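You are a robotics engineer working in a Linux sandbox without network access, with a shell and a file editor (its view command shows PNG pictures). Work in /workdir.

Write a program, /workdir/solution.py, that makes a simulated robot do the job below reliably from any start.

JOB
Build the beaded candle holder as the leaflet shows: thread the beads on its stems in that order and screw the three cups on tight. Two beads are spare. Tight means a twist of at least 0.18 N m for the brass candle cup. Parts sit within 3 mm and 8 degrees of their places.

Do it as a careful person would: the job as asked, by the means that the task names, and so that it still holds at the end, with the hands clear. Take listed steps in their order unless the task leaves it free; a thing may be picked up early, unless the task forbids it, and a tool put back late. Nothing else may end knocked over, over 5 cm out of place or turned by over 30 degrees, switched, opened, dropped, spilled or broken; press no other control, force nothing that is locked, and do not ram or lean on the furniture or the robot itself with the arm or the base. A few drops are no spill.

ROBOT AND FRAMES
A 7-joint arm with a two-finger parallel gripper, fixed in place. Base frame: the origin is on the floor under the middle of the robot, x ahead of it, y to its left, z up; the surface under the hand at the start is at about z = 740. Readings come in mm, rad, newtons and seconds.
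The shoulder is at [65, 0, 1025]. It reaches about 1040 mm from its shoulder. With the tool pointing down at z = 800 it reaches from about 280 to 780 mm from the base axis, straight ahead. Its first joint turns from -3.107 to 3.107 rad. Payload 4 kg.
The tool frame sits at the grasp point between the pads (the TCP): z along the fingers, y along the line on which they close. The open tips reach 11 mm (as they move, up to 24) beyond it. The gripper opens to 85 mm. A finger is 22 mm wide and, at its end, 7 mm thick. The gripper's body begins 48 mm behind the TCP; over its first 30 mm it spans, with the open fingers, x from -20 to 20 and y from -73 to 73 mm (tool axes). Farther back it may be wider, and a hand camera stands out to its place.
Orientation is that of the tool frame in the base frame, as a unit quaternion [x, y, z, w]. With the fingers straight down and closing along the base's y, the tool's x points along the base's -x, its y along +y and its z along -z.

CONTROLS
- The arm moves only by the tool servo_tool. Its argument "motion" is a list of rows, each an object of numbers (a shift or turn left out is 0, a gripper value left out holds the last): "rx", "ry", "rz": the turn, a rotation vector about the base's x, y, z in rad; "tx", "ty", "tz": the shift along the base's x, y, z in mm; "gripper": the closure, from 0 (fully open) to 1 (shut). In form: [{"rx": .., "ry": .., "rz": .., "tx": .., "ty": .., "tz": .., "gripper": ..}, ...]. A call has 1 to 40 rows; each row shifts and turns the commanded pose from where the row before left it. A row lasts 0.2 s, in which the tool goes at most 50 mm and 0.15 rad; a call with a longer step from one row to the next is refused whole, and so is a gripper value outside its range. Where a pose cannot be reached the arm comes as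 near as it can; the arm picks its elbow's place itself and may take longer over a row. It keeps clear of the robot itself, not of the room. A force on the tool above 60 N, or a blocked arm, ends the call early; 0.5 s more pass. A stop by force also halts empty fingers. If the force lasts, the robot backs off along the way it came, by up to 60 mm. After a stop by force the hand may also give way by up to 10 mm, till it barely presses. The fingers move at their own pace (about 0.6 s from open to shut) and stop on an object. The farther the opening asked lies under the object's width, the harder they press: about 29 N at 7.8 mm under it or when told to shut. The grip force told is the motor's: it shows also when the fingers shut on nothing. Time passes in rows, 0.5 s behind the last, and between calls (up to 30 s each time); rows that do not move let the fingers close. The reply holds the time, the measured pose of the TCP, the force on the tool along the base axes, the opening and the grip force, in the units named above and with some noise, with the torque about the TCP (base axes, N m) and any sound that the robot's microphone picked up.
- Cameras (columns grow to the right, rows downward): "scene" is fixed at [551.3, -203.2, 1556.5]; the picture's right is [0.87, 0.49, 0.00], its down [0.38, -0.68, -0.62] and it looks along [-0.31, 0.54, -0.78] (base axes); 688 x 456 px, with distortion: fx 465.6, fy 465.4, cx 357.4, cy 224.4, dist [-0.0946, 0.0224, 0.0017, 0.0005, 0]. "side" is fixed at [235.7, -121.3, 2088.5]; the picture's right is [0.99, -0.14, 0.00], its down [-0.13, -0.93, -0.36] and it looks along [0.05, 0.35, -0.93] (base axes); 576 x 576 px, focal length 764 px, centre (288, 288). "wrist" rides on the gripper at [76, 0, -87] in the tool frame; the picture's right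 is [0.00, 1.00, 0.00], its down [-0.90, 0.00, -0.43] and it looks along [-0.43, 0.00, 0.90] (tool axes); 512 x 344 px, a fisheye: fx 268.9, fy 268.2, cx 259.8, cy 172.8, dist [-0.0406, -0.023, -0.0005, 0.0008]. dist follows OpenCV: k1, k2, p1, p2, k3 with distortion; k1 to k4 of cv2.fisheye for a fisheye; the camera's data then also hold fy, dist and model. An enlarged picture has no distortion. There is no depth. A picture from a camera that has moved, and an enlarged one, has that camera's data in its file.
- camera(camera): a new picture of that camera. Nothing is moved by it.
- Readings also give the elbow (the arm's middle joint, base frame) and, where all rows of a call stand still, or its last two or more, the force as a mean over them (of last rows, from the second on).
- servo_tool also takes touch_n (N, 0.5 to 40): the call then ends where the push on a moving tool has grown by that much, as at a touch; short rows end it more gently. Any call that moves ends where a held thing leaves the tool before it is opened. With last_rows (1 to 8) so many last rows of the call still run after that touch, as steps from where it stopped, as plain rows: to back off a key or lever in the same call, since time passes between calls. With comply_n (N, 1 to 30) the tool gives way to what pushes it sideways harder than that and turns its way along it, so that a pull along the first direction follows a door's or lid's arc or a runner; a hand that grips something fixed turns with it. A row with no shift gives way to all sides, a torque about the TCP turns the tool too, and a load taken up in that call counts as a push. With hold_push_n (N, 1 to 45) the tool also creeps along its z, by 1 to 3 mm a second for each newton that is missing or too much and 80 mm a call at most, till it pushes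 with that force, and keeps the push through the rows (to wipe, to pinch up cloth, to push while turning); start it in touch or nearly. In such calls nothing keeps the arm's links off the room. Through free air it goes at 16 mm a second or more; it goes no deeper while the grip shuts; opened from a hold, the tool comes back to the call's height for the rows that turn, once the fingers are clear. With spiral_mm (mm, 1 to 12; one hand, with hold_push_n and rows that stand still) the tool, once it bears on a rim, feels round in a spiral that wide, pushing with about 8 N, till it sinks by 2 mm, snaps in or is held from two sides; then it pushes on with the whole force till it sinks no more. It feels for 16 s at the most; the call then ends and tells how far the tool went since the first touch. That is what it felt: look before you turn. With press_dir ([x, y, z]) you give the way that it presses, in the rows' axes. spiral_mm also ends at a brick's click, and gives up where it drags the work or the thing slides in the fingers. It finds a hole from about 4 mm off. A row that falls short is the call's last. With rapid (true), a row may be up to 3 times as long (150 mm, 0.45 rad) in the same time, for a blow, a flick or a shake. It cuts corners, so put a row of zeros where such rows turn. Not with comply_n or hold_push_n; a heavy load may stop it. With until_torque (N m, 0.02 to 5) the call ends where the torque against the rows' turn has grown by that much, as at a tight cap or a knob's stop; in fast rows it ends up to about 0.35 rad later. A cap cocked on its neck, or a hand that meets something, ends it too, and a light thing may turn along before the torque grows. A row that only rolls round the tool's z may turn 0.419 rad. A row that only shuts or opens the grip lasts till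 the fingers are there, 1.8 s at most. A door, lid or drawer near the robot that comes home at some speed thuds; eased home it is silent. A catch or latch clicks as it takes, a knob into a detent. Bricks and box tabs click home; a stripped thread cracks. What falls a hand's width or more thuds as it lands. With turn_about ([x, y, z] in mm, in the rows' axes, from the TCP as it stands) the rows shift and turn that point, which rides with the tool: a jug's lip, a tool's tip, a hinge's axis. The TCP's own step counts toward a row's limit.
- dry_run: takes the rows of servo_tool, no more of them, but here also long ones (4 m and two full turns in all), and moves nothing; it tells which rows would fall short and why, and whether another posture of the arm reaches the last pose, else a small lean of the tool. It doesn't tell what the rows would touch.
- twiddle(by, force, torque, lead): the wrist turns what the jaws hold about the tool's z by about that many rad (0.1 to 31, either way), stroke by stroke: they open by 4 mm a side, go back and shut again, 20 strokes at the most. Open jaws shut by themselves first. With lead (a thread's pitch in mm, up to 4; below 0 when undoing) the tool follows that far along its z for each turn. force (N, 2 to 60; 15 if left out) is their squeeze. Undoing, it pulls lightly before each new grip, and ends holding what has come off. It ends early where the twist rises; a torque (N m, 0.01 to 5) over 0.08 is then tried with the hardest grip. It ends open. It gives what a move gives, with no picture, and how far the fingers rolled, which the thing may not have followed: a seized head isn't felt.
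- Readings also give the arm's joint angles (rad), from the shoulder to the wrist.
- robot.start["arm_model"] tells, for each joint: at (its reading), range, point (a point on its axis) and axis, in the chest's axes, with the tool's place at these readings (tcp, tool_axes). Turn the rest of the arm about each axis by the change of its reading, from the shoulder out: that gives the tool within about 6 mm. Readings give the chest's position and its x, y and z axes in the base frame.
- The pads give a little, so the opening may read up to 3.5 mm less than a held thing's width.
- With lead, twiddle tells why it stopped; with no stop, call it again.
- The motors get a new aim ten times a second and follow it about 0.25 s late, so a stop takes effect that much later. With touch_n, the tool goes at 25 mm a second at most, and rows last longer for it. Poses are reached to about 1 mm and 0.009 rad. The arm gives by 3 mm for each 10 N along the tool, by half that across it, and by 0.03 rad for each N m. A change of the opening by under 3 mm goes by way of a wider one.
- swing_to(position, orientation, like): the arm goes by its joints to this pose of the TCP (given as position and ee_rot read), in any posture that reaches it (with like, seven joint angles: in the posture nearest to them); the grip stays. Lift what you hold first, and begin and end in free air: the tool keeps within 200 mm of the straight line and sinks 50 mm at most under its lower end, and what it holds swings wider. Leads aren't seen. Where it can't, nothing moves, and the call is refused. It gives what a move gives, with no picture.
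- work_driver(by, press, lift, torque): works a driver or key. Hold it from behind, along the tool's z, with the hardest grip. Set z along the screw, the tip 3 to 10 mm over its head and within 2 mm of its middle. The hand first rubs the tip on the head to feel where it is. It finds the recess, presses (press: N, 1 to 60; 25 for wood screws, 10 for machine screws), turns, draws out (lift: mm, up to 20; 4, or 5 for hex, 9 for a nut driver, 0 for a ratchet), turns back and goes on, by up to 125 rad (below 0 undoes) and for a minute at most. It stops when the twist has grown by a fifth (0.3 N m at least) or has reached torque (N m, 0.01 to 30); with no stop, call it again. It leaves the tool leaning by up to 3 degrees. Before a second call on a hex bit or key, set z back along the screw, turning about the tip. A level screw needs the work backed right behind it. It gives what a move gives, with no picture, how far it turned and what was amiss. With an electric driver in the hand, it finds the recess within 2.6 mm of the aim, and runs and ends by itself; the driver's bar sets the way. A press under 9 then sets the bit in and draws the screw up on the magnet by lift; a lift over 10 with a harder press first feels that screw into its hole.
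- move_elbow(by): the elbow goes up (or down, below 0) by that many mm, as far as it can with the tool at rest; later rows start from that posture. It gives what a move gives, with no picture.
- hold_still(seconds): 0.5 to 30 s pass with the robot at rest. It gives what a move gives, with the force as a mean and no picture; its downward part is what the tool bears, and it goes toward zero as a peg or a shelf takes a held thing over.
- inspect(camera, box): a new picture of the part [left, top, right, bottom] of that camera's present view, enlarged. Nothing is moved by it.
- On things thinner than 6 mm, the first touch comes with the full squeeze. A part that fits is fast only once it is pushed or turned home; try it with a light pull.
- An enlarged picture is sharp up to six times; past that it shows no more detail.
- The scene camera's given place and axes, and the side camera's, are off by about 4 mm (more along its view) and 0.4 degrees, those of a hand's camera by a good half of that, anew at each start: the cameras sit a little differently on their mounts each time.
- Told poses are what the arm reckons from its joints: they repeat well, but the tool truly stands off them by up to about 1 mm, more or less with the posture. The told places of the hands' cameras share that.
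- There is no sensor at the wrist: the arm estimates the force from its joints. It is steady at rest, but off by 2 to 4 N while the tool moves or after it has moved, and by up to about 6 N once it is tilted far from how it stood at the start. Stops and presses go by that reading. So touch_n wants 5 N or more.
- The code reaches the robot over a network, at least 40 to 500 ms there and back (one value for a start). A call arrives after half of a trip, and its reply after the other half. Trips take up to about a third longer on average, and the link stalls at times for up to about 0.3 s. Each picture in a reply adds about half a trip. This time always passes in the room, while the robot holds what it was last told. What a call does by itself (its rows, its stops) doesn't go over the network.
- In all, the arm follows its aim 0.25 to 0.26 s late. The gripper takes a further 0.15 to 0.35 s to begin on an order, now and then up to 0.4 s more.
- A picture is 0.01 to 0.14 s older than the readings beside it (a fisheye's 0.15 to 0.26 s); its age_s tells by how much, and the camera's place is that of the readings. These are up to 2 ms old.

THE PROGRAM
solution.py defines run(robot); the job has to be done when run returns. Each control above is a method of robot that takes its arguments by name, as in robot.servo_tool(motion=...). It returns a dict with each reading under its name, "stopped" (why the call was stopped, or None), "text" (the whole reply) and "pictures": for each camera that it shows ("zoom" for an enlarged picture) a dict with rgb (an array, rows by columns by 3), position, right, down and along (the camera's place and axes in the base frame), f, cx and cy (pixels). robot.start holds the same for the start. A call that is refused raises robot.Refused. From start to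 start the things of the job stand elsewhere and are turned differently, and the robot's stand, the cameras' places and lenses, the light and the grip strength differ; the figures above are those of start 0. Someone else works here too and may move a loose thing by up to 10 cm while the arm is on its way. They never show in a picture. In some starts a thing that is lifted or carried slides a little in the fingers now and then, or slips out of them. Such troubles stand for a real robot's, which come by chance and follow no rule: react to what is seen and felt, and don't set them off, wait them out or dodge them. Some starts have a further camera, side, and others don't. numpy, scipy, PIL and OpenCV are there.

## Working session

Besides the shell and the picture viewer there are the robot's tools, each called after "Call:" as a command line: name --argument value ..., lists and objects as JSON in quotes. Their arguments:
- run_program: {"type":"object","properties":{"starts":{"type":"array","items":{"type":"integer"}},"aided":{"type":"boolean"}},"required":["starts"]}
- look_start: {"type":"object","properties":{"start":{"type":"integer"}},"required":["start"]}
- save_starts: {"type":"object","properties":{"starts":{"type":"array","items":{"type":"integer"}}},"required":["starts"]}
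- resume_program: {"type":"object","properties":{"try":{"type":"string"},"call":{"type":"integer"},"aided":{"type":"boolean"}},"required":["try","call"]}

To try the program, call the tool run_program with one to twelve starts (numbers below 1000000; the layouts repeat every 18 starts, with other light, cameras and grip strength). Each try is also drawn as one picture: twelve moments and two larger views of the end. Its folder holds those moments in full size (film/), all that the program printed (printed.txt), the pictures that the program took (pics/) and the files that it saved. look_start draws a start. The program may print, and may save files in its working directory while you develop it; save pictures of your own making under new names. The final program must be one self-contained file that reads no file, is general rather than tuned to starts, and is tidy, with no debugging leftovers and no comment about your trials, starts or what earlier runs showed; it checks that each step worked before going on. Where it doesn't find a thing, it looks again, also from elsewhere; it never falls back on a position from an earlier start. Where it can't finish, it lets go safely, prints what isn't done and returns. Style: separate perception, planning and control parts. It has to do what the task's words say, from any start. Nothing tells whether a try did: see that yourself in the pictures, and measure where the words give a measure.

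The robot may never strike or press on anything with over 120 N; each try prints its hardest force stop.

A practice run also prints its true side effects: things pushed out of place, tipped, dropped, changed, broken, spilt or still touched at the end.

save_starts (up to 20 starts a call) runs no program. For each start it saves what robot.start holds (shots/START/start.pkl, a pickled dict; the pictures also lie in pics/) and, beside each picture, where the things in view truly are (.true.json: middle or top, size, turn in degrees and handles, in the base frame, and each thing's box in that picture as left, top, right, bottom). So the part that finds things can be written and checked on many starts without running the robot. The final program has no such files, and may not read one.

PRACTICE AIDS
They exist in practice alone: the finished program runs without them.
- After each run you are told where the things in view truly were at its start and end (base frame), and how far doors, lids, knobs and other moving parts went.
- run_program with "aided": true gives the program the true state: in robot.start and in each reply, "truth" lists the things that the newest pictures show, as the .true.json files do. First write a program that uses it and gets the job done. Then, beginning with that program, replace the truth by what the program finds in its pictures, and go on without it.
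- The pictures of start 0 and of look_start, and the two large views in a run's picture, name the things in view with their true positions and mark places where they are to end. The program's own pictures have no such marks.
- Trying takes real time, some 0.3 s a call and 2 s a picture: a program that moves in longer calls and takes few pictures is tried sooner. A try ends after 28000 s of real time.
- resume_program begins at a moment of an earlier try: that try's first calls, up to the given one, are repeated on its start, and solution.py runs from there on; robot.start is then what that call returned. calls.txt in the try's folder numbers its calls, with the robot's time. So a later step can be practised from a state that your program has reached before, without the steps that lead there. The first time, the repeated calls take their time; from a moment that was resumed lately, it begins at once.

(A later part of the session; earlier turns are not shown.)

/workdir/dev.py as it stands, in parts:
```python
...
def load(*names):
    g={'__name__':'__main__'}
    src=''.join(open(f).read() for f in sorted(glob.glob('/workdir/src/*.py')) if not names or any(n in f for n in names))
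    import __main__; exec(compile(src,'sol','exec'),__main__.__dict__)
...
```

```bash
cd /workdir && ls && for f in src/*.py; do echo "=== $f"; cat $f; done
```

```text
cor0.pkl
dev.py
devrec.py
exp.py
lib0.py
mont.py
pics
runs
shots
solution.py
src
start0
t1.py
t2.py
tri.py
v
=== src/10_geometry.py
"""Build the beaded candle holder: thread sixteen beads on three stems and screw on three cups.

Lengths are in mm, angles in rad, forces in N; places are in the robot's base frame.
The file has five parts: the kit, perception, planning, control and the job itself.
"""
import itertools
from dataclasses import dataclass, field

import cv2
import numpy as np
from scipy import ndimage
from scipy.optimize import least_squares, minimize
from scipy.spatial.transform import Rotation

UP = np.array([0.0, 0.0, 1.0])
deg = np.radians


def unit(v):
    v = np.asarray(v, float)
    return v / (np.linalg.norm(v, axis=-1, keepdims=True) + 1e-12)


def wrap(angle):
    return (angle + np.pi) % (2 * np.pi) - np.pi


def heading(azimuth):
    return np.array([np.cos(azimuth), np.sin(azimuth), 0.0])


def azimuth_of(v):
    return float(np.arctan2(v[1], v[0]))


def turn(rotvec):
    return Rotation.from_rotvec(rotvec).as_matrix()


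def angle_between(a, b):
    return float(np.arccos(np.clip(unit(a) @ unit(b), -1, 1)))


def swing(a, b):
    """The smallest rotation that takes direction a to direction b."""
    normal = np.cross(a, b)
    if np.linalg.norm(normal) < 1e-9:
        normal = np.cross(a, [0.6, 0.8, 0.0])
    return turn(unit(normal) * angle_between(a, b))


def flat_distance(a, b):
    return float(np.hypot(a[0] - b[0], a[1] - b[1]))


@dataclass
class Pose:
    """A place p and axes R (as columns)."""
    p: np.ndarray
    R: np.ndarray = field(default_factory=lambda: np.eye(3))

    @property
    def axis(self):
        return self.R[:, 2]

    def to_world(self, points):
        return np.asarray(points) @ self.R.T + self.p

    def to_local(self, points):
        return (np.asarray(points) - self.p) @ self.R

    def __matmul__(self, other):
        return Pose(self.to_world(other.p), self.R @ other.R)

    def inverse(self):
        return Pose(-self.R.T @ self.p, self.R.T)

    def shifted(self, by):
        return Pose(self.p + by, self.R)

=== src/20_kit.py

# ======================================================================================
# The kit
# ======================================================================================

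class Shape:
    """A turned solid about its own z axis.

    The profile lists (radius, height, mark) from the bottom round the outside to the top.
    The mark tells how that ring shows in a picture: not by itself (SMOOTH), as an edge
    (CREASE) or as the edge of a dark hole (HOLE).
    """
    SMOOTH, CREASE, HOLE = 0, 1, 2

    def __init__(self, profile, sides=40, hollow=False):
        self.profile = np.array(profile, float)
        self.sides, self.hollow, self.faceted = sides, hollow, sides < 12
        r, z, mark = self.profile.T
        self.radius, self.low, self.high = r.max(), z.min(), z.max()
        self.height = self.high - self.low
        angles = (np.arange(sides) + 0.5) * 2 * np.pi / sides
        grid = np.stack([np.outer(r, np.cos(angles)), np.outer(r, np.sin(angles)), np.outer(z, np.ones(sides))], -1)
        self.corners = grid.reshape(-1, 3)
        onward = np.roll(grid, -1, 1)
        normals = unit(np.cross(onward[:-1] - grid[:-1] + onward[1:] - grid[1:], grid[1:] - grid[:-1]))
        rings = [(grid[i], onward[i], normals[i - 1], normals[i], mark[i]) for i in range(1, len(r) - 1)]
        ribs = [(grid[i], grid[i + 1], np.roll(normals[i], 1, 0), normals[i],
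                 self.CREASE if self.faceted and r[i] != r[i + 1] and z[i] != z[i + 1] and min(r[i:i + 2]) > 4
                 else self.SMOOTH) for i in range(len(r) - 1)]
        rows = []
        for start, end, left, right, kind in rings + ribs:
            pieces = max(1, round(np.linalg.norm(end[0] - start[0]) / 1.5))
            for share in (np.arange(pieces) + 0.5) / pieces:
                rows.append(np.column_stack([start + share * (end - start), unit(end - start), left, right,
                                             np.full(sides, kind),
                                             np.linalg.norm(end - start, axis=1) / pieces]))
        rows = np.vstack(rows)
        self.points, self.tangents, self.left, self.right = np.split(rows[:, :12], 4, axis=1)
        self.marks, self.lengths = rows[:, 12], rows[:, 13]
        self.section = np.zeros((int(self.height * 5) + 3, int(self.radius * 5) + 3), np.uint8)
        outline = np.vstack([[0, z[0]], self.profile[:, :2], [0, z[-1]]]) - [0, self.low]
        cv2.fillPoly(self.section, [np.round(outline * 5 + [0, 1]).astype(np.int32)], 1)
        self.section = cv2.erode(self.section, np.ones((3, 3), np.uint8))

    def contains(self, points):
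        row = np.clip(np.round((points[..., 2] - self.low) * 5 + 1), 0, self.section.shape[0] - 1)
        col = np.clip(np.round(np.hypot(points[..., 0], points[..., 1]) * 5), 0, self.section.shape[1] - 1)
        return self.section[row.astype(int), col.astype(int)] > 0

    def reach(self, pose, direction):
        """How far the solid extends from its middle in a direction."""
        return float((self.corners @ (pose.R.T @ direction)).max())


def bead(side, sides=40):
    """A bead from the upper half of its side, listed from the waist to the top face."""
    top = side[-1][1]
    upper = side + [(3.5, top, Shape.CREASE), (2.5, top - 1, Shape.HOLE), (2.5, top - 3, Shape.SMOOTH)]
    lower = [(r, -z, mark) for r, z, mark in reversed(upper) if z > 0]
    return Shape(lower + upper, sides)


def bulge(waist, face, top, mark):
    """A side that runs in a circular arc from the waist to the edge of the top face."""
    arc = ((waist - face) ** 2 + top ** 2) / (2 * (waist - face))
    angles = np.linspace(0, np.arcsin(min(1.0, top / arc)), 7)[:-1]
    return [(waist - arc * (1 - np.cos(a)), arc * np.sin(a), Shape.SMOOTH) for a in angles] + [(face, top, mark)]

=== src/25_hand.py

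class Hand:
    """The gripper, its camera and the wrist as boxes in the tool frame."""

    def __init__(self, pose, opening):
        self.pose = pose
        half, tip = opening / 2, self.tip(opening)
        finger = [(11, half, half + 7.5, tip - 38, tip),
                  (11, half, half + 13, tip - 38, tip - 17),
                  (13.5, half + 4, half + 22, tip - 46, tip - 29),
                  (19.5, half - 3, min(half + 36, 73), tip - 62, tip - 40),
                  (19.5, 7, min(half + 56, 73), -95, tip - 58)]
        boxes = [(-x, x, *sorted((side * y0, side * y1)), z0, z1) for x, y0, y1, z0, z1 in finger for side in (-1, 1)]
        self.fingers = len(boxes)
        boxes += [(-20, 20, -40, 40, -80, -48),
                  (-39, 39, -43, 43, -140, -78),
                  (-47, 47, -47, 47, -360, -135),
                  (-58, -30, -22, 22, -138, -80),
                  (62, 104, -16, 16, -122, -79),
                  (30, 98, -47, 47, -195, -115)]
        boxes = np.array(boxes, float).reshape(-1, 3, 2)
        self.lows, self.highs = boxes[..., 0], boxes[..., 1]

    @staticmethod
    def tip(opening):
        """How far the finger tips reach beyond the TCP."""
        return 24.0 - 57.0 + np.sqrt(57.0 ** 2 - (opening / 2 - 6.2) ** 2)

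    def hides(self, eye, points, margin=0.7):
        """Whether a finger lies between the eye and each point."""
        start, ray = self.pose.to_local(eye), (points - eye) @ self.pose.R + 1e-9
        hidden = np.zeros(points.shape[:-1], bool)
        for low, high in zip(self.lows[:self.fingers + 1] - margin, self.highs[:self.fingers + 1] + margin):
            a, b = (low - start) / ray, (high - start) / ray
            enter, leave = np.minimum(a, b).max(-1), np.maximum(a, b).min(-1)
            hidden |= (enter < leave) & (enter < 1) & (leave > 0)
        return hidden

    def distances(self, points):
        """Distance from each point to the hand."""
        local = self.pose.to_local(points)[:, None]
        return np.linalg.norm(np.maximum(np.maximum(self.lows - local, local - self.highs), 0), axis=-1).min(1)

    def bottoms(self):
        """Height of the lowest corner of each box."""
        rise = self.pose.R[2]
        return self.pose.p[2] + np.minimum(self.lows * rise, self.highs * rise).sum(1)


def tool_axes(azimuth, tilt=0.0):
    """Fingers down with the camera toward `azimuth`; a positive tilt leans the tips that way too."""
    z = heading(azimuth) * np.sin(tilt) - UP * np.cos(tilt)
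    x = heading(azimuth) * np.cos(tilt) + UP * np.sin(tilt)
    return np.column_stack([x, np.cross(z, x), z])

=== src/30_view.py

# ======================================================================================
# Perception
# ======================================================================================

class View:
    """A picture with its camera. For the hand camera, `hand` holds the boxes that hide things."""

    def __init__(self, picture, correction=None, hand=None):
        self.rgb = np.asarray(picture["rgb"])
        self.size = np.array(self.rgb.shape[1::-1])
        axes = np.column_stack([picture["right"], picture["down"], picture["along"]])
        self.told = Pose(np.array(picture["position"], float), Rotation.from_matrix(axes).as_matrix())
        self.camera = self.told if correction is None else self.told @ correction
        self.focal = np.array([picture["f"], picture.get("fy", picture["f"])], float)
        self.centre = np.array([picture["cx"], picture["cy"]], float) - 0.5
        self.model, self.dist = picture.get("model"), picture.get("dist")
        self.hand = hand
        self._slopes = {}

    def project(self, points, camera=None):
        q = (camera or self.camera).to_local(points)
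        if self.model == "fisheye":
            off = np.hypot(q[..., 0], q[..., 1]) + 1e-9
            t, k = np.arctan2(off, q[..., 2]), self.dist
            t = np.minimum(t, 1.5)
            bent = t * (1 + k[0] * t ** 2 + k[1] * t ** 4 + k[2] * t ** 6 + k[3] * t ** 8)
            xy = q[..., :2] * (bent / off)[..., None]
        else:
            xy = q[..., :2] / np.maximum(q[..., 2:], 1e-3)
            if self.model == "radial":
                r2 = np.minimum((xy ** 2).sum(-1, keepdims=True), 2.0)
                xy = xy * (1 + self.dist[0] * r2 + self.dist[1] * r2 ** 2)
        return xy * self.focal + self.centre

    def inside(self, uv, margin=1):
        ok = ((uv >= margin) & (uv <= self.size - 1 - margin)).all(-1)
        if self.model == "fisheye":
            ok &= np.linalg.norm((uv - self.centre) / self.focal, axis=-1) < 0.9
        return ok

    def unhidden(self, points):
        if self.hand is None:
            return np.ones(points.shape[:-1], bool)
        return ~self.hand.hides(self.camera.p, points)

    def scale(self, point):
        """Pixels per mm at a point."""
        depth = self.camera.to_local(point)
        return self.focal[0] / max(1.0, np.linalg.norm(depth) if self.model == "fisheye" else depth[2])

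    def slopes(self, blur):
        """Relative gradients along u and along v of the brightness and of two colour differences."""
        if blur not in self._slopes:
            rgb = self.rgb.astype(np.float32)
            fine, level = cv2.GaussianBlur(rgb, (0, 0), blur), cv2.GaussianBlur(rgb, (0, 0), 4 * blur) + 14
            mix = np.array([[1 / 3, 1 / 3, 1 / 3], [1, -1, 0], [0, 1, -1]], np.float32)
            self._slopes[blur] = [cv2.transform(cv2.Sobel(fine, cv2.CV_32F, *d, scale=blur / 8) / level, mix)
                                  for d in ((1, 0), (0, 1))]
        return self._slopes[blur]


def sample(image, uv):
    """Bilinear samples of an image with up to four channels."""
    flat = np.asarray(uv, np.float32).reshape(-1, 2)
    pad = -len(flat) % 512
    grid = np.vstack([flat, np.zeros((pad, 2), np.float32)]).reshape(-1, 512, 2)
    out = cv2.remap(image, grid, None, cv2.INTER_LINEAR, borderMode=cv2.BORDER_REPLICATE)
    return out.reshape(len(flat) + pad, -1)[:len(flat)].reshape(uv.shape[:-1] + image.shape[2:])


class Outline:
    """The edges that a shape at a pose shows in a view."""

    def __init__(self, view, shape, pose, covers=()):
        eye = pose.to_local(view.camera.p)
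        sight = unit(eye - shape.points)
        left, right = (sight * shape.left).sum(1), (sight * shape.right).sum(1)
        rim = left * right < 0
        keep = np.flatnonzero(rim | ((shape.marks > 0) & (np.minimum(left, right) > 0.08))
                              | ((shape.marks == Shape.HOLE) & (np.maximum(left, right) > 0.08)))
        steps = np.arange(0.7, 2 * shape.radius, 0.7) if shape.hollow else np.array([0.7, 1.4, 2.1, 3, 4, 5, 7])
        keep = keep[~shape.contains(shape.points[keep, None] + sight[keep, None] * steps[:, None]).any(1)]
        self.whole = shape.lengths[keep].sum()
        world = pose.to_world(shape.points[keep])
        seen = view.inside(view.project(world), 3) & view.unhidden(world)
        for other, place in covers:
            ray = world[:, None] + unit(view.camera.p - world)[:, None] * np.arange(1.0, 70, 1.5)[:, None]
            seen &= ~other.contains(place.to_local(ray)).any(1)
        keep, world = keep[seen], world[seen]
        self.share = shape.lengths[keep].sum() / (self.whole + 1e-9)
        self.local = shape.points[keep]
        self.uv = view.project(world)
        along = view.project(world + 0.1 * shape.tangents[keep] @ pose.R.T) - self.uv
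        self.normals = unit(along[:, ::-1] * [1, -1])
        self.hole = (shape.marks[keep] == Shape.HOLE)
        outward = self.uv - view.project(pose.to_world(self.local * [0, 0, 1]))
        self.normals *= np.where((self.normals * outward).sum(1) < 0, -1, 1)[:, None]
        self.rim = rim[keep] & (np.hypot(*self.local.T[:2]) > (0 if shape.hollow else 4))
        shown = shape.lengths[keep] * np.minimum(1, np.linalg.norm(along, axis=1) * 10 / view.scale(pose.p))
        self.weights = shown * np.where(self.hole, 2.5, np.where(self.rim, 1.0, 0.5))

    def response(self, view, uv, blur):
        """How strongly the picture changes across each edge; uv has shape (edges, samples, 2)."""
        along_u, along_v = view.slopes(blur)
        across = sample(along_u, uv) * self.normals[:, None, :1] + sample(along_v, uv) * self.normals[:, None, 1:]
        return np.where(self.hole[:, None], np.maximum(across[..., 0], 0), np.linalg.norm(across, axis=-1))

    def nearest_edges(self, view, span, blur):
        """For each edge point: the offset along its normal to the best picture edge, and its strength."""
        offsets = np.linspace(-span, span, 2 * int(min(2 * span / blur, 20)) + 1)
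        response = self.response(view, self.uv[:, None] + self.normals[:, None] * offsets[:, None], blur)
        inner = response[:, 1:-1]
        peaks = np.where((inner >= response[:, :-2]) & (inner > response[:, 2:]), inner, 0)
        best = (np.sqrt(peaks) * np.exp(-0.5 * (offsets[1:-1] / (0.7 * span)) ** 2)).argmax(1)
        rows = np.arange(len(best))
        before, at, after = (response[rows, best + k] for k in range(3))
        fine = np.clip((before - after) / (2 * np.minimum(before - 2 * at + after, -1e-9)), -0.5, 0.5)
        return offsets[best + 1] + fine * (offsets[1] - offsets[0]), peaks[rows, best]


@dataclass
class Fit:
    """A fitted pose; support is the share of the shape's edges that the picture shows where expected."""
    pose: Pose
    support: float = 0.0
    share: float = 0.0
    hole: float = 0.0


def nudged(pose, step):
    return Pose(pose.p + step[:3], pose.R @ turn(step[3:]))


def refine(views, shape, pose, slack=(20, 20, 20, 1, 1), spans=(1.6, 1.0, 0.6, 0.35), covers=(), anchor=None):
    """Draw a pose onto the picture edges.

    slack holds the expected error of the anchor (the first pose, if left out): three
    lengths along the base axes, then tilt and spin.
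    """
    anchor = anchor or pose
    stiffness = 1 / np.r_[slack[:4], slack[3], slack[4] if shape.faceted else 1e-3]
    for span in np.repeat(spans, 2):
        jacobians, misses, weights = [], [], []
        for view in views:
            outline = Outline(view, shape, pose, covers)
            if len(outline.uv) < 8:
                continue
            scale = view.scale(pose.p)
            pixels = max(span * scale, 2.5)
            offset, strength = outline.nearest_edges(view, pixels, 1.2 if pixels < 9 else 2.4)
            moves = [view.project(nudged(pose, step).to_world(outline.local)) - outline.uv for step in np.eye(6) * 1e-3]
            jacobians.append(np.column_stack([(m * outline.normals).sum(1) for m in moves]) * 1e3 / scale)
            misses.append(offset / scale)
            weights.append(outline.weights * strength / (strength + 0.03))
        if not misses:
            return Fit(pose)
        J, miss, weight = np.vstack(jacobians), np.concatenate(misses), np.concatenate(weights)
        drift = np.r_[pose.p - anchor.p, Rotation.from_matrix(pose.R.T @ swing(anchor.axis, pose.axis) @ pose.R).as_rotvec()]
        step = np.zeros(6)
        for width in span * np.array([1.0, 0.5, 0.3, 0.2]):
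            w = weight / (1 + ((miss - J @ step) / width) ** 2) ** 2 / span ** 2
            step = np.linalg.solve(J.T @ (J * w[:, None]) + np.diag(stiffness ** 2),
                                   J.T @ (w * miss) - stiffness ** 2 * drift)
        pose = nudged(pose, step)
    return judge(views, shape, pose, covers)


def judge(views, shape, pose, covers=()):
    hits, weights, holes, shares = [], [], [], []
    for view in views:
        outline = Outline(view, shape, pose, covers)
        shares.append(outline.share)
        if len(outline.uv) < 8:
            continue
        tolerance = max(0.15 * view.scale(pose.p), 1.0)
        offset, strength = outline.nearest_edges(view, 3 * tolerance, 1.2)
        hits.append(np.exp(-0.5 * (offset / tolerance) ** 2) * strength ** 2 / (strength ** 2 + 0.025 ** 2))
        weights.append(outline.weights)
        holes.append(outline.hole)
    if not hits:
        return Fit(pose)
    hit, weight, hole = np.concatenate(hits), np.concatenate(weights), np.concatenate(holes)
    return Fit(pose, float(hit @ weight / weight.sum()), float(np.mean(shares)),
               float(hit[hole].mean()) if hole.sum() > 8 else 0.0)

=== src/50_arm_model.py

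# ======================================================================================
# Planning
# ======================================================================================

class Reach:
    """What the arm can reach, and how the tool goes from one pose to the next."""
    MAX_ROLL = deg(140)
    MAX_BEND = deg(108)

    def __init__(self, start):
        model = start["arm_model"]
        points = np.array(model["point"], float) + start["chest position"]
        self.shoulder = np.r_[points[0, :2], points[1, 2]]
        self.upper = np.linalg.norm(points[3] - points[1])
        self.fore = np.linalg.norm(points[5] - points[3])
        self.hand = np.linalg.norm(np.array(model["tcp"]) - model["point"][5])

    def bearing(self, point):
        return azimuth_of(point - self.shoulder)

    def radius(self, point):
        return flat_distance(point, self.shoulder)

    def facing(self, pose):
        """Azimuth of the camera's side of the hand, on the branch that the last joint allows."""
        bearing = self.bearing(pose.p - self.hand * pose.axis)
        return bearing + wrap(azimuth_of(pose.R[:, 1]) + np.pi / 2 - bearing)

    def elbow(self, pose):
        """Where the elbow is when it stands as high as it can."""
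        line = pose.p - self.hand * pose.axis - self.shoulder
        span, out = np.linalg.norm(line), unit(line)
        along = (self.upper ** 2 - self.fore ** 2 + span ** 2) / (2 * span)
        return self.shoulder + out * along + unit(UP - out * out[2]) * np.sqrt(max(self.upper ** 2 - along ** 2, 0))

    def spare(self, pose):
        """How far a pose lies inside the arm's limits, in mm or half degrees; negative outside."""
        wrist = pose.p - self.hand * pose.axis
        span = np.linalg.norm(wrist - self.shoulder)
        room = min(self.upper + self.fore - 14 - span, span - 270, self.radius(wrist) - 230)
        if room < 0:
            return room
        bend = angle_between(wrist - self.elbow(pose), pose.axis)
        roll = abs(self.facing(pose) - self.bearing(wrist))
        return min(room, 2 * np.degrees(min(self.MAX_BEND - bend, bend - deg(12), self.MAX_ROLL - roll)))

    def between(self, a, b):
        """The motion from a to b as a function of 0..1, with its length and its turn."""
        spin = self.facing(b) - self.facing(a)
        rest = Rotation.from_matrix(turn(-spin * UP) @ b.R @ a.R.T).as_rotvec()

        def at(s):
            return Pose(a.p + s * (b.p - a.p), turn(s * spin * UP) @ turn(s * rest) @ a.R)
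        return at, float(np.linalg.norm(b.p - a.p)), abs(spin) + float(np.linalg.norm(rest))

=== src/70_control.py

# ======================================================================================
# Control
# ======================================================================================

class Trouble(Exception):
    """A step did not go as planned; the job looks again and tries anew."""


class Arm:
    """Moves the tool, works the fingers and takes pictures."""
    FULL_OPENING = 85.0

    def __init__(self, robot):
        self.robot, self.reach = robot, Reach(robot.start)
        self.note(robot.start, steady=False)
        self.lens = robot.start["pictures"]["wrist"]
        self.mount = self.pose.inverse() @ View(self.lens).told
        self.correction = Pose(np.zeros(3))

    def note(self, reply, steady=True):
        """Take in a reply. Rows count from the commanded pose, so that is tracked beside the measured one."""
        self.reply = reply
        self.pose = Pose(np.array(reply["position"], float), Rotation.from_quat(reply["ee_rot"]).as_matrix())
        self.opening = float(reply["opening"])
        if steady and not reply["stopped"] and self.miss(self.command) < 2.5:
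            lag = Rotation.from_matrix(self.pose.R @ self.command.R.T).as_rotvec()
            self.command = Pose(self.command.p + 0.1 * (self.pose.p - self.command.p), turn(0.1 * lag) @ self.command.R)
        else:
            self.command = self.pose
        return reply

    def miss(self, goal):
        """Distance from a goal, a degree counting as much as a millimetre."""
        angle = Rotation.from_matrix(self.pose.R @ goal.R.T).magnitude()
        return max(float(np.linalg.norm(self.pose.p - goal.p)), float(np.degrees(angle)))

    @staticmethod
    def row(a, b):
        values = np.r_[b.p - a.p, Rotation.from_matrix(b.R @ a.R.T).as_rotvec()]
        return dict(zip(("tx", "ty", "tz", "rx", "ry", "rz"), map(float, values)))

    def steps(self, goals, pace):
        """Poses 0.2 s apart that ease in and out of each goal."""
        poses = [self.command]
        for goal in goals:
            at, length, angle = self.reach.between(poses[-1], goal)
            for count in itertools.count(1):
                ramp = np.minimum(np.minimum(np.arange(1, count + 1), np.arange(count, 0, -1)) * 0.34, 1.0)
                if ramp.sum() >= max(length / pace, angle / 0.14):
                    break
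            poses += [at(s) for s in np.cumsum(ramp) / ramp.sum()]
        return poses

    def follow(self, goals, opening=None, pace=45.0, rest=0, **options):
        """Go through the goals in turn. Returns why the move was stopped, or None."""
        poses = self.steps(goals, pace)
        poses += [poses[-1]] * rest
        for first in range(0, len(poses) - 1, 40):
            stretch = [self.command] + poses[first + 1:first + 41]
            rows = [self.row(a, b) for a, b in zip(stretch, stretch[1:])]
            if opening is not None:
                rows[0]["gripper"] = self.closure(opening)
            self.command = stretch[-1]
            stopped = self.note(self.robot.servo_tool(motion=rows, **options))["stopped"]
            if stopped:
                return stopped
            if self.miss(stretch[-1]) > 5:
                return "the arm fell short"
        return None

    def go(self, *goals, **options):
        stopped = self.follow(goals, **options)
        if stopped:
            raise Trouble(stopped)

    def closure(self, opening):
        return float(np.clip(1 - opening / self.FULL_OPENING, 0, 1))

    def grip(self, opening):
        self.note(self.robot.servo_tool(motion=[{"gripper": self.closure(opening)}]))

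    def unwind(self, goal):
        """Swing to a pose in the plain elbow-up posture, from which all of the table is in reach."""
        bearing = self.reach.bearing(goal.p)
        like = [bearing, 0.3, 0.0, 1.4, 0.0, 1.4, float(self.reach.facing(goal) - bearing)]
        self.note(self.robot.swing_to(position=goal.p.tolist(), like=like,
                                      orientation=Rotation.from_matrix(goal.R).as_quat().tolist()), steady=False)

    def raise_elbow(self):
        """The elbow creeps sideways as the tool turns; bring it back to the top."""
        sag = self.reach.elbow(self.pose)[2] - self.reply["elbow"][2]
        if sag > 8:
            self.note(self.robot.move_elbow(by=float(sag)))

    def _view(self, picture):
        return View(picture, self.correction, Hand(self.pose, self.opening))

    def look(self):
        return self._view(self.robot.camera(camera="wrist")["pictures"]["wrist"])

    def look_closely(self, points, margin):
        """An enlarged picture of the points with so many mm around them."""
        points = np.atleast_2d(points)
        lens = View(self.lens)
        lens.camera = self.pose @ self.mount @ self.correction
        uv = lens.project(points)
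        pads = np.array([[margin * lens.scale(p)] for p in points])
        low, high = (uv - pads).min(0), (uv + pads).max(0)
        half = float(np.clip((high - low).max() / 2, 40, lens.size.min() / 2))
        middle = np.clip((low + high) / 2, half, lens.size - half)
        box = [int(v) for v in np.r_[middle - half, middle + half]]
        return self._view(self.robot.inspect(camera="wrist", box=box)["pictures"]["zoom"])
```

```bash
cd /workdir && cat devrec.py dev.py mont.py; echo ======; cat exp.py; echo =====; cat t2.py; ls runs shots v
```

```text
import sys, pickle
class Rec:
    def __init__(s,robot):
        s._r=robot; s.start=robot.start; s.Refused=robot.Refused; s.log=[]; s.last=robot.start; s.tag=''; s.n=0
    def __getattr__(s,k):
        f=getattr(s._r,k)
        def g(**a):
            s.n+=1
            r=f(**a)
            if 'position' in r: s.last=r
            for c,p in r.get('pictures',{}).items():
                s.log.append(dict(pic=p,cam=c,tag=s.tag,n=s.n,truth=r.get('truth'),reply={k:v for k,v in s.last.items() if k not in('pictures','truth','arm_model')}))
            return r
        return g
    def save(s): pickle.dump(s.log,open('log.pkl','wb')); sys.stdout.flush()
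import glob,pickle,json,time,sys
def load(*names):
    g={'__name__':'__main__'}
    src=''.join(open(f).read() for f in sorted(glob.glob('/workdir/src/*.py')) if not names or any(n in f for n in names))
    import __main__; exec(compile(src,'sol','exec'),__main__.__dict__)
import numpy as np, cv2
np.set_printoptions(precision=2,suppress=True,linewidth=200)
def draw(view,shape,pose,im=None,col=(0,255,0),covers=()):
    import __main__ as M
    if im is None: im=np.ascontiguousarray(view.rgb[...,::-1])
    o=M.Outline(view,shape,pose,covers)
    for u in o.uv: cv2.circle(im,(int(round(u[0]*8)),int(round(u[1]*8))),8,col,-1,cv2.LINE_AA,3)
    return im
import sys,cv2,numpy as np
def mont(files,out,n=3,sz=None):
    ims=[cv2.imread(f) if isinstance(f,str) else f for f in files]
    if sz: ims=[cv2.resize(i,(sz,int(sz*i.shape[0]/i.shape[1])),interpolation=cv2.INTER_AREA if sz<i.shape[1] else cv2.INTER_CUBIC) for i in ims]
    h=max(i.shape[0] for i in ims);w=max(i.shape[1] for i in ims)
    o=np.zeros((h*((len(ims)+n-1)//n),w*n,3),np.uint8)
    for k,i in enumerate(ims):
        o[k//n*h:k//n*h+i.shape[0],k%n*w:k%n*w+i.shape[1]]=i
    cv2.imwrite(out,o)
if __name__=='__main__':
    mont(sys.argv[4:],sys.argv[1],int(sys.argv[2]),int(sys.argv[3]) or None)
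======
def run(robot):
    sys.stdout=open('log.txt','w'); robot=Rec(robot)
    a=Arm(robot); b=a.reach.bearing(a.pose.p)
    a.unwind(Pose(a.reach.shoulder*[1,1,0]+heading(b)*450+UP*1100,tool_axes(b))); print(a.reply['text'])
    T=np.array([298,509.3,899.])
    def views(P,tag,h,m,lst):
        b=a.reach.bearing(P); robot.tag=tag
        first=True
        for az,t in lst:
            R=tool_axes(b+deg(az),deg(t)); g=Pose(P+UP*h,R)
            if first: a.go(Pose(np.r_[a.pose.p[:2],max(a.pose.p[2],960)],a.pose.R),Pose(np.r_[P[:2],960],R),g,rest=2,opening=60); first=False
            else: a.go(g,rest=2)
            print(tag,a.pose.p-g.p,a.miss(g),a.reach.spare(g),a.reply['joint angles'])
            a.look_closely(P,m); e=a.reach.elbow(a.pose)-a.reply['elbow']; a.raise_elbow(); print('   ',e,a.reach.elbow(a.pose)-a.reply['elbow'],a.miss(g),a.reply['time'],a.reply['stopped']); robot.save()
    views(T,'tip',40,12,[(0,0),(-70,0),(-70,35),(0,30),(70,35),(70,0)])
    L=[(-80,0),(-80,30),(0,-15),(80,0),(80,30)]
    views(np.array([281,344,751.5]),'orange',50,20,[(0,0),(-80,0),(80,-10),(10,-20)])
    views(np.array([448,254,756.5]),'blue',50,20,L)
    views(np.array([287,253,754.]),'red',50,20,[(0,0),(-80,0),(80,-10),(10,-20)])
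    views(np.array([386,144,745.]),'white',50,20,L)
    views(np.array([470,105,748.]),'teal',50,20,L)
    views(np.array([54,724,755.]),'black',50,20,[(0,0),(-60,20),(0,40),(80,10)])
    views(np.array([53,523,759.]),'cup',55,32,[(0,0),(-80,0),(0,40),(80,0),(80,-25),(0,-15)])
    robot.save()
=====
from dev import *; load()
from mont import mont
L=pickle.load(open('runs/009_start0/log.pkl','rb'))
L6=pickle.load(open('runs/006_start0/log.pkl','rb'))
C=1
stem=lambda x:Shape([(2,-30,0),(2,-x[0],C),(2,-x[1],C),(x[2],0,C),(0.01,0,0)],24)
mk={'tip':(stem,[12,1,1],[298,509.3,899]),
'orange':(lambda x:bead([(x[2],x[0],C),(x[1],11.5,C)],8),[4,7,13.5],[281,344,751.5]),
'blue':(lambda x:bead(bulge(x[1],x[0],11.5,0)),[7.1,13.5],[448,254,756.5]),
'red':(lambda x:bead(bulge(x[1],x[0],14,C)),[9,11.5],[287,253,754]),
'white':(lambda x:bead([(x[1],5-x[0],C),(x[1]-x[0],5,C)]),[1.5,15],[386,144,745]),
'teal':(lambda x:bead(bulge(x[1],x[0],8,C)),[10.5,15],[470,105,748])}
obs=[]
for k,(f,x0,P) in mk.items():
    s=f(x0)
    for l in L:
        if l['tag']!=k: continue
        v=View(l['pic'])
        fits=[refine([v],s,Pose(np.array(P,float)+[dx,dy,0],turn([0,0,a])),slack=(20,20,.3 if k=='tip' else 20,.002,1),spans=(2.5,1.6,1,.6,.35)) for dx in(-1.5,1.5) for dy in (-1.5,1.5) for a in ([0,.26,.52] if k=='orange' else [0])]
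        b=max(fits,key=lambda f:f.support); obs.append((k,v,b))
        r=l['reply']; T=Pose(np.array(r['position']),Rotation.from_quat(r['ee_rot']).as_matrix())
        if k in('tip','white'):print(k,b.pose.p-P,round(b.support,2),T.to_local(v.told.p), T.to_world([76,0,-86.8])-v.told.p)
keys=list(mk)
def res(x,ks):
    cor=Pose(x[:3],turn(x[3:6]));o=[]
    for k,v,b in obs:
        if k not in ks: continue
        P=x[6+3*keys.index(k):][:3]; q=(v.told@cor).to_local(P); m=v.told.to_local(b.pose.p); o.append((q[:2]-m[:2]/m[2]*q[2])/0.2)
    return np.r_[np.ravel(o),x[:3]/2.5,x[3:6]/.004]
x0=np.r_[np.zeros(6),np.ravel([mk[k][2] for k in keys])]
for ks in [['tip'],keys]:
    s=least_squares(res,x0,args=(ks,)); print(s.x[:3],s.x[3:6]*57.3,(s.x-x0)[6:].reshape(-1,3),'rms',np.std(s.fun[:-6])*.2, 'at work',Pose(s.x[:3],turn(s.x[3:6])).to_world([0,20,130])-[0,20,130])
x=s.x;cor=Pose(x[:3],turn(x[3:6]))
for k,(f,x0,P) in mk.items():
    P=x[6+3*keys.index(k):][:3]
    O=[(v,b) for kk,v,b in obs if kk==k]
    def ev(y,pr=False):
        s=f(y); fs=[refine([v],s,b.pose,slack=(20,20,20,.002 if k=='tip' else 1,1),spans=(.6,.35)) for v,b in O]
        d=np.array([np.linalg.norm(g.pose.p-v.told.p)-np.linalg.norm(P-(v.told@cor).p) for g,(v,b) in zip(fs,O)])
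        if pr: print(k,y,'depth err',d,'sup',np.array([g.support for g in fs]),'tilt',np.array([angle_between(g.pose.axis,UP)*57.3 for g in fs]))
        return -np.mean([g.support for g in fs])+(0 if k=='tip' else 0.1*d.mean()**2)
    ev(np.array(x0,float),True)
    r=minimize(ev,x0,method='Nelder-Mead',options=dict(maxfev=60,initial_simplex=np.vstack([x0,np.array(x0)+np.eye(len(x0))*.2])))
    ev(r.x,True)
pickle.dump(x[:6],open('cor0.pkl','wb'))
runs:
002_start0
003_start1
003_start11
003_start13
003_start16
003_start17
003_start3
003_start4
003_start6
003_start8
004_start0
005_start0
006_start0
007_start16
007_start3
007_start4
007_start6
008_start0
009_start0

shots:
0
1
10
11
12
13
14
15
16
17
2
3
4
5
6
7
8
9

v:
a.png
b.png
c.png
d.png
```

View /workdir/start0/pics/000_scene.png

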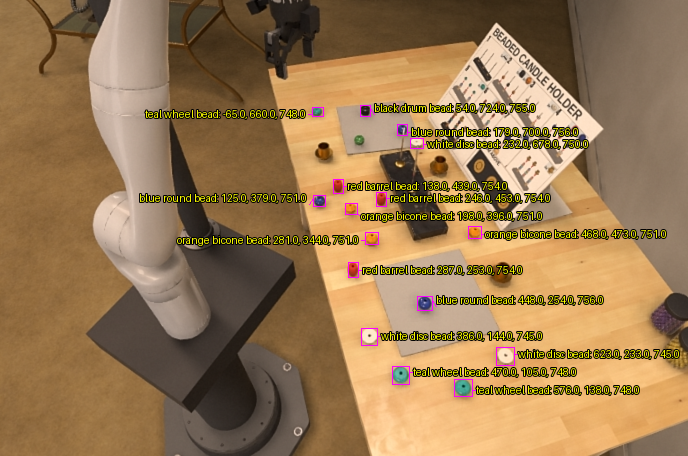

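```bash
cd /workdir && python3 mont.py v/a.png 3 688 $(for i in 1 2 3 4 5 6 7 8 9; do ls shots/$i/pics/*scene.png; done) && python3 mont.py v/b.png 3 688 $(for i in 10 11 12 13 14 15 16 17 0; do ls shots/$i/pics/*scene.png; done); ls shots/*/pics | head -30; python3 -c "
import pickle
for i in range(18):
    s=pickle.load(open(f'shots/{i}/start.pkl','rb')); print(i,list(s['pictures']),s['position'],s['pictures']['scene']['position'],s['pictures']['scene']['rgb'].shape,s['pictures']['wrist']['rgb'].shape,s['pictures']['wrist']['f'],s['pictures']['wrist'].get('model'), s['chest position'])
"
```

```text
shots/0/pics:
000_scene.json
000_scene.png
000_scene.true.json
000_side.json
000_side.png
000_side.true.json
000_wrist.json
000_wrist.png
000_wrist.true.json

shots/1/pics:
000_scene.json
000_scene.png
000_scene.true.json
000_side.json
000_side.png
000_side.true.json
000_wrist.json
000_wrist.png
000_wrist.true.json

shots/10/pics:
000_scene.json
000_scene.png
000_scene.true.json
000_side.json
000_side.png
000_side.true.json
000_wrist.json
0 ['scene', 'wrist', 'side'] [33.9, 458.4, 1042.6] [ 551.3 -203.2 1556.5] (456, 688, 3) (344, 512, 3) 268.9 fisheye [-0.2, 0.0, 1024.8]
1 ['scene', 'wrist', 'side'] [82.9, 451.7, 1068.5] [ 603.  -294.  1495.4] (456, 688, 3) (344, 512, 3) 268.9 fisheye [0.1, 0.0, 1025.1]
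2 ['scene', 'wrist', 'side'] [454.2, 72.2, 1035.2] [ 169.6  897.4 1501.4] (456, 688, 3) (344, 512, 3) 268.9 fisheye [0.2, -0.1, 1024.7]
3 ['scene', 'wrist', 'side'] [278.9, 365.2, 1013.0] [ 364.  -205.7 1651.5] (456, 688, 3) (344, 512, 3) 268.9 fisheye [-0.0, -0.1, 1024.7]
4 ['scene', 'wrist', 'side'] [458.9, 33.1, 1065.4] [ 727.7  -53.2 1660.6] (456, 688, 3) (344, 512, 3) 268.9 fisheye [0.0, 0.0, 1024.8]
5 ['scene', 'wrist', 'side'] [119.8, 443.6, 1016.7] [ 472.2 -319.3 1571. ] (456, 688, 3) (344, 512, 3) 268.9 fisheye [0.2, 0.1, 1024.9]
6 ['scene', 'wrist', 'side'] [541.7, 42.6, 985.4] [ 249.6  868.9 1588.1] (456, 688, 3) (344, 512, 3) 268.9 fisheye [-0.0, -0.1, 1024.8]
7 ['scene', 'wrist', 'side'] [447.3, 308.6, 987.1] [-389.1  921.8 1432.1] (456, 688, 3) (344, 512, 3) 268.9 fisheye [0.1, 0.1, 1024.9]
8 ['scene', 'wrist', 'side'] [322.4, 283.1, 1040.0] [-376.4  368.6 1616.1] (456, 688, 3) (344, 512, 3) 268.9 fisheye [-0.0, 0.1, 1024.9]
9 ['scene', 'wrist', 'side'] [448.6, 100.0, 1081.5] [-424.1  591.8 1483. ] (456, 688, 3) (344, 512, 3) 268.9 fisheye [0.1, 0.0, 1024.9]
10 ['scene', 'wrist', 'side'] [40.4, 458.5, 1037.5] [ 467.7 -361.5 1478.4] (456, 688, 3) (344, 512, 3) 268.9 fisheye [0.1, -0.2, 1024.8]
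11 ['scene', 'wrist', 'side'] [188.9, 418.9, 988.6] [ 339.2 -306.  1622.9] (456, 688, 3) (344, 512, 3) 268.9 fisheye [0.0, -0.1, 1024.8]
12 ['scene', 'wrist', 'side'] [483.0, 249.5, 1034.2] [-481.   762.7 1724.5] (456, 688, 3) (344, 512, 3) 268.9 fisheye [-0.1, -0.0, 1024.8]
13 ['scene', 'wrist', 'side'] [138.6, 349.4, 1090.3] [ 636.5 -356.1 2004. ] (456, 688, 3) (344, 512, 3) 268.9 fisheye [0.1, -0.2, 1025.0]
14 ['scene', 'wrist', 'side'] [539.6, 267.2, 985.6] [-357.8  547.2 1614.3] (456, 688, 3) (344, 512, 3) 268.9 fisheye [0.0, -0.0, 1024.7]
15 ['scene', 'wrist', 'side'] [121.4, 356.2, 1081.8] [ 610.6 -333.5 1546.6] (456, 688, 3) (344, 512, 3) 268.9 fisheye [0.1, 0.1, 1024.8]
16 ['scene', 'wrist', 'side'] [485.7, 0.5, 1047.8] [-528.1  341.8 1445.4] (456, 688, 3) (344, 512, 3) 268.9 fisheye [-0.1, -0.1, 1024.9]
17 ['scene', 'wrist', 'side'] [307.6, 340.7, 1056.5] [ 358.7 -426.4 1469.3] (456, 688, 3) (344, 512, 3) 268.9 fisheye [0.1, -0.0, 1024.8]
```

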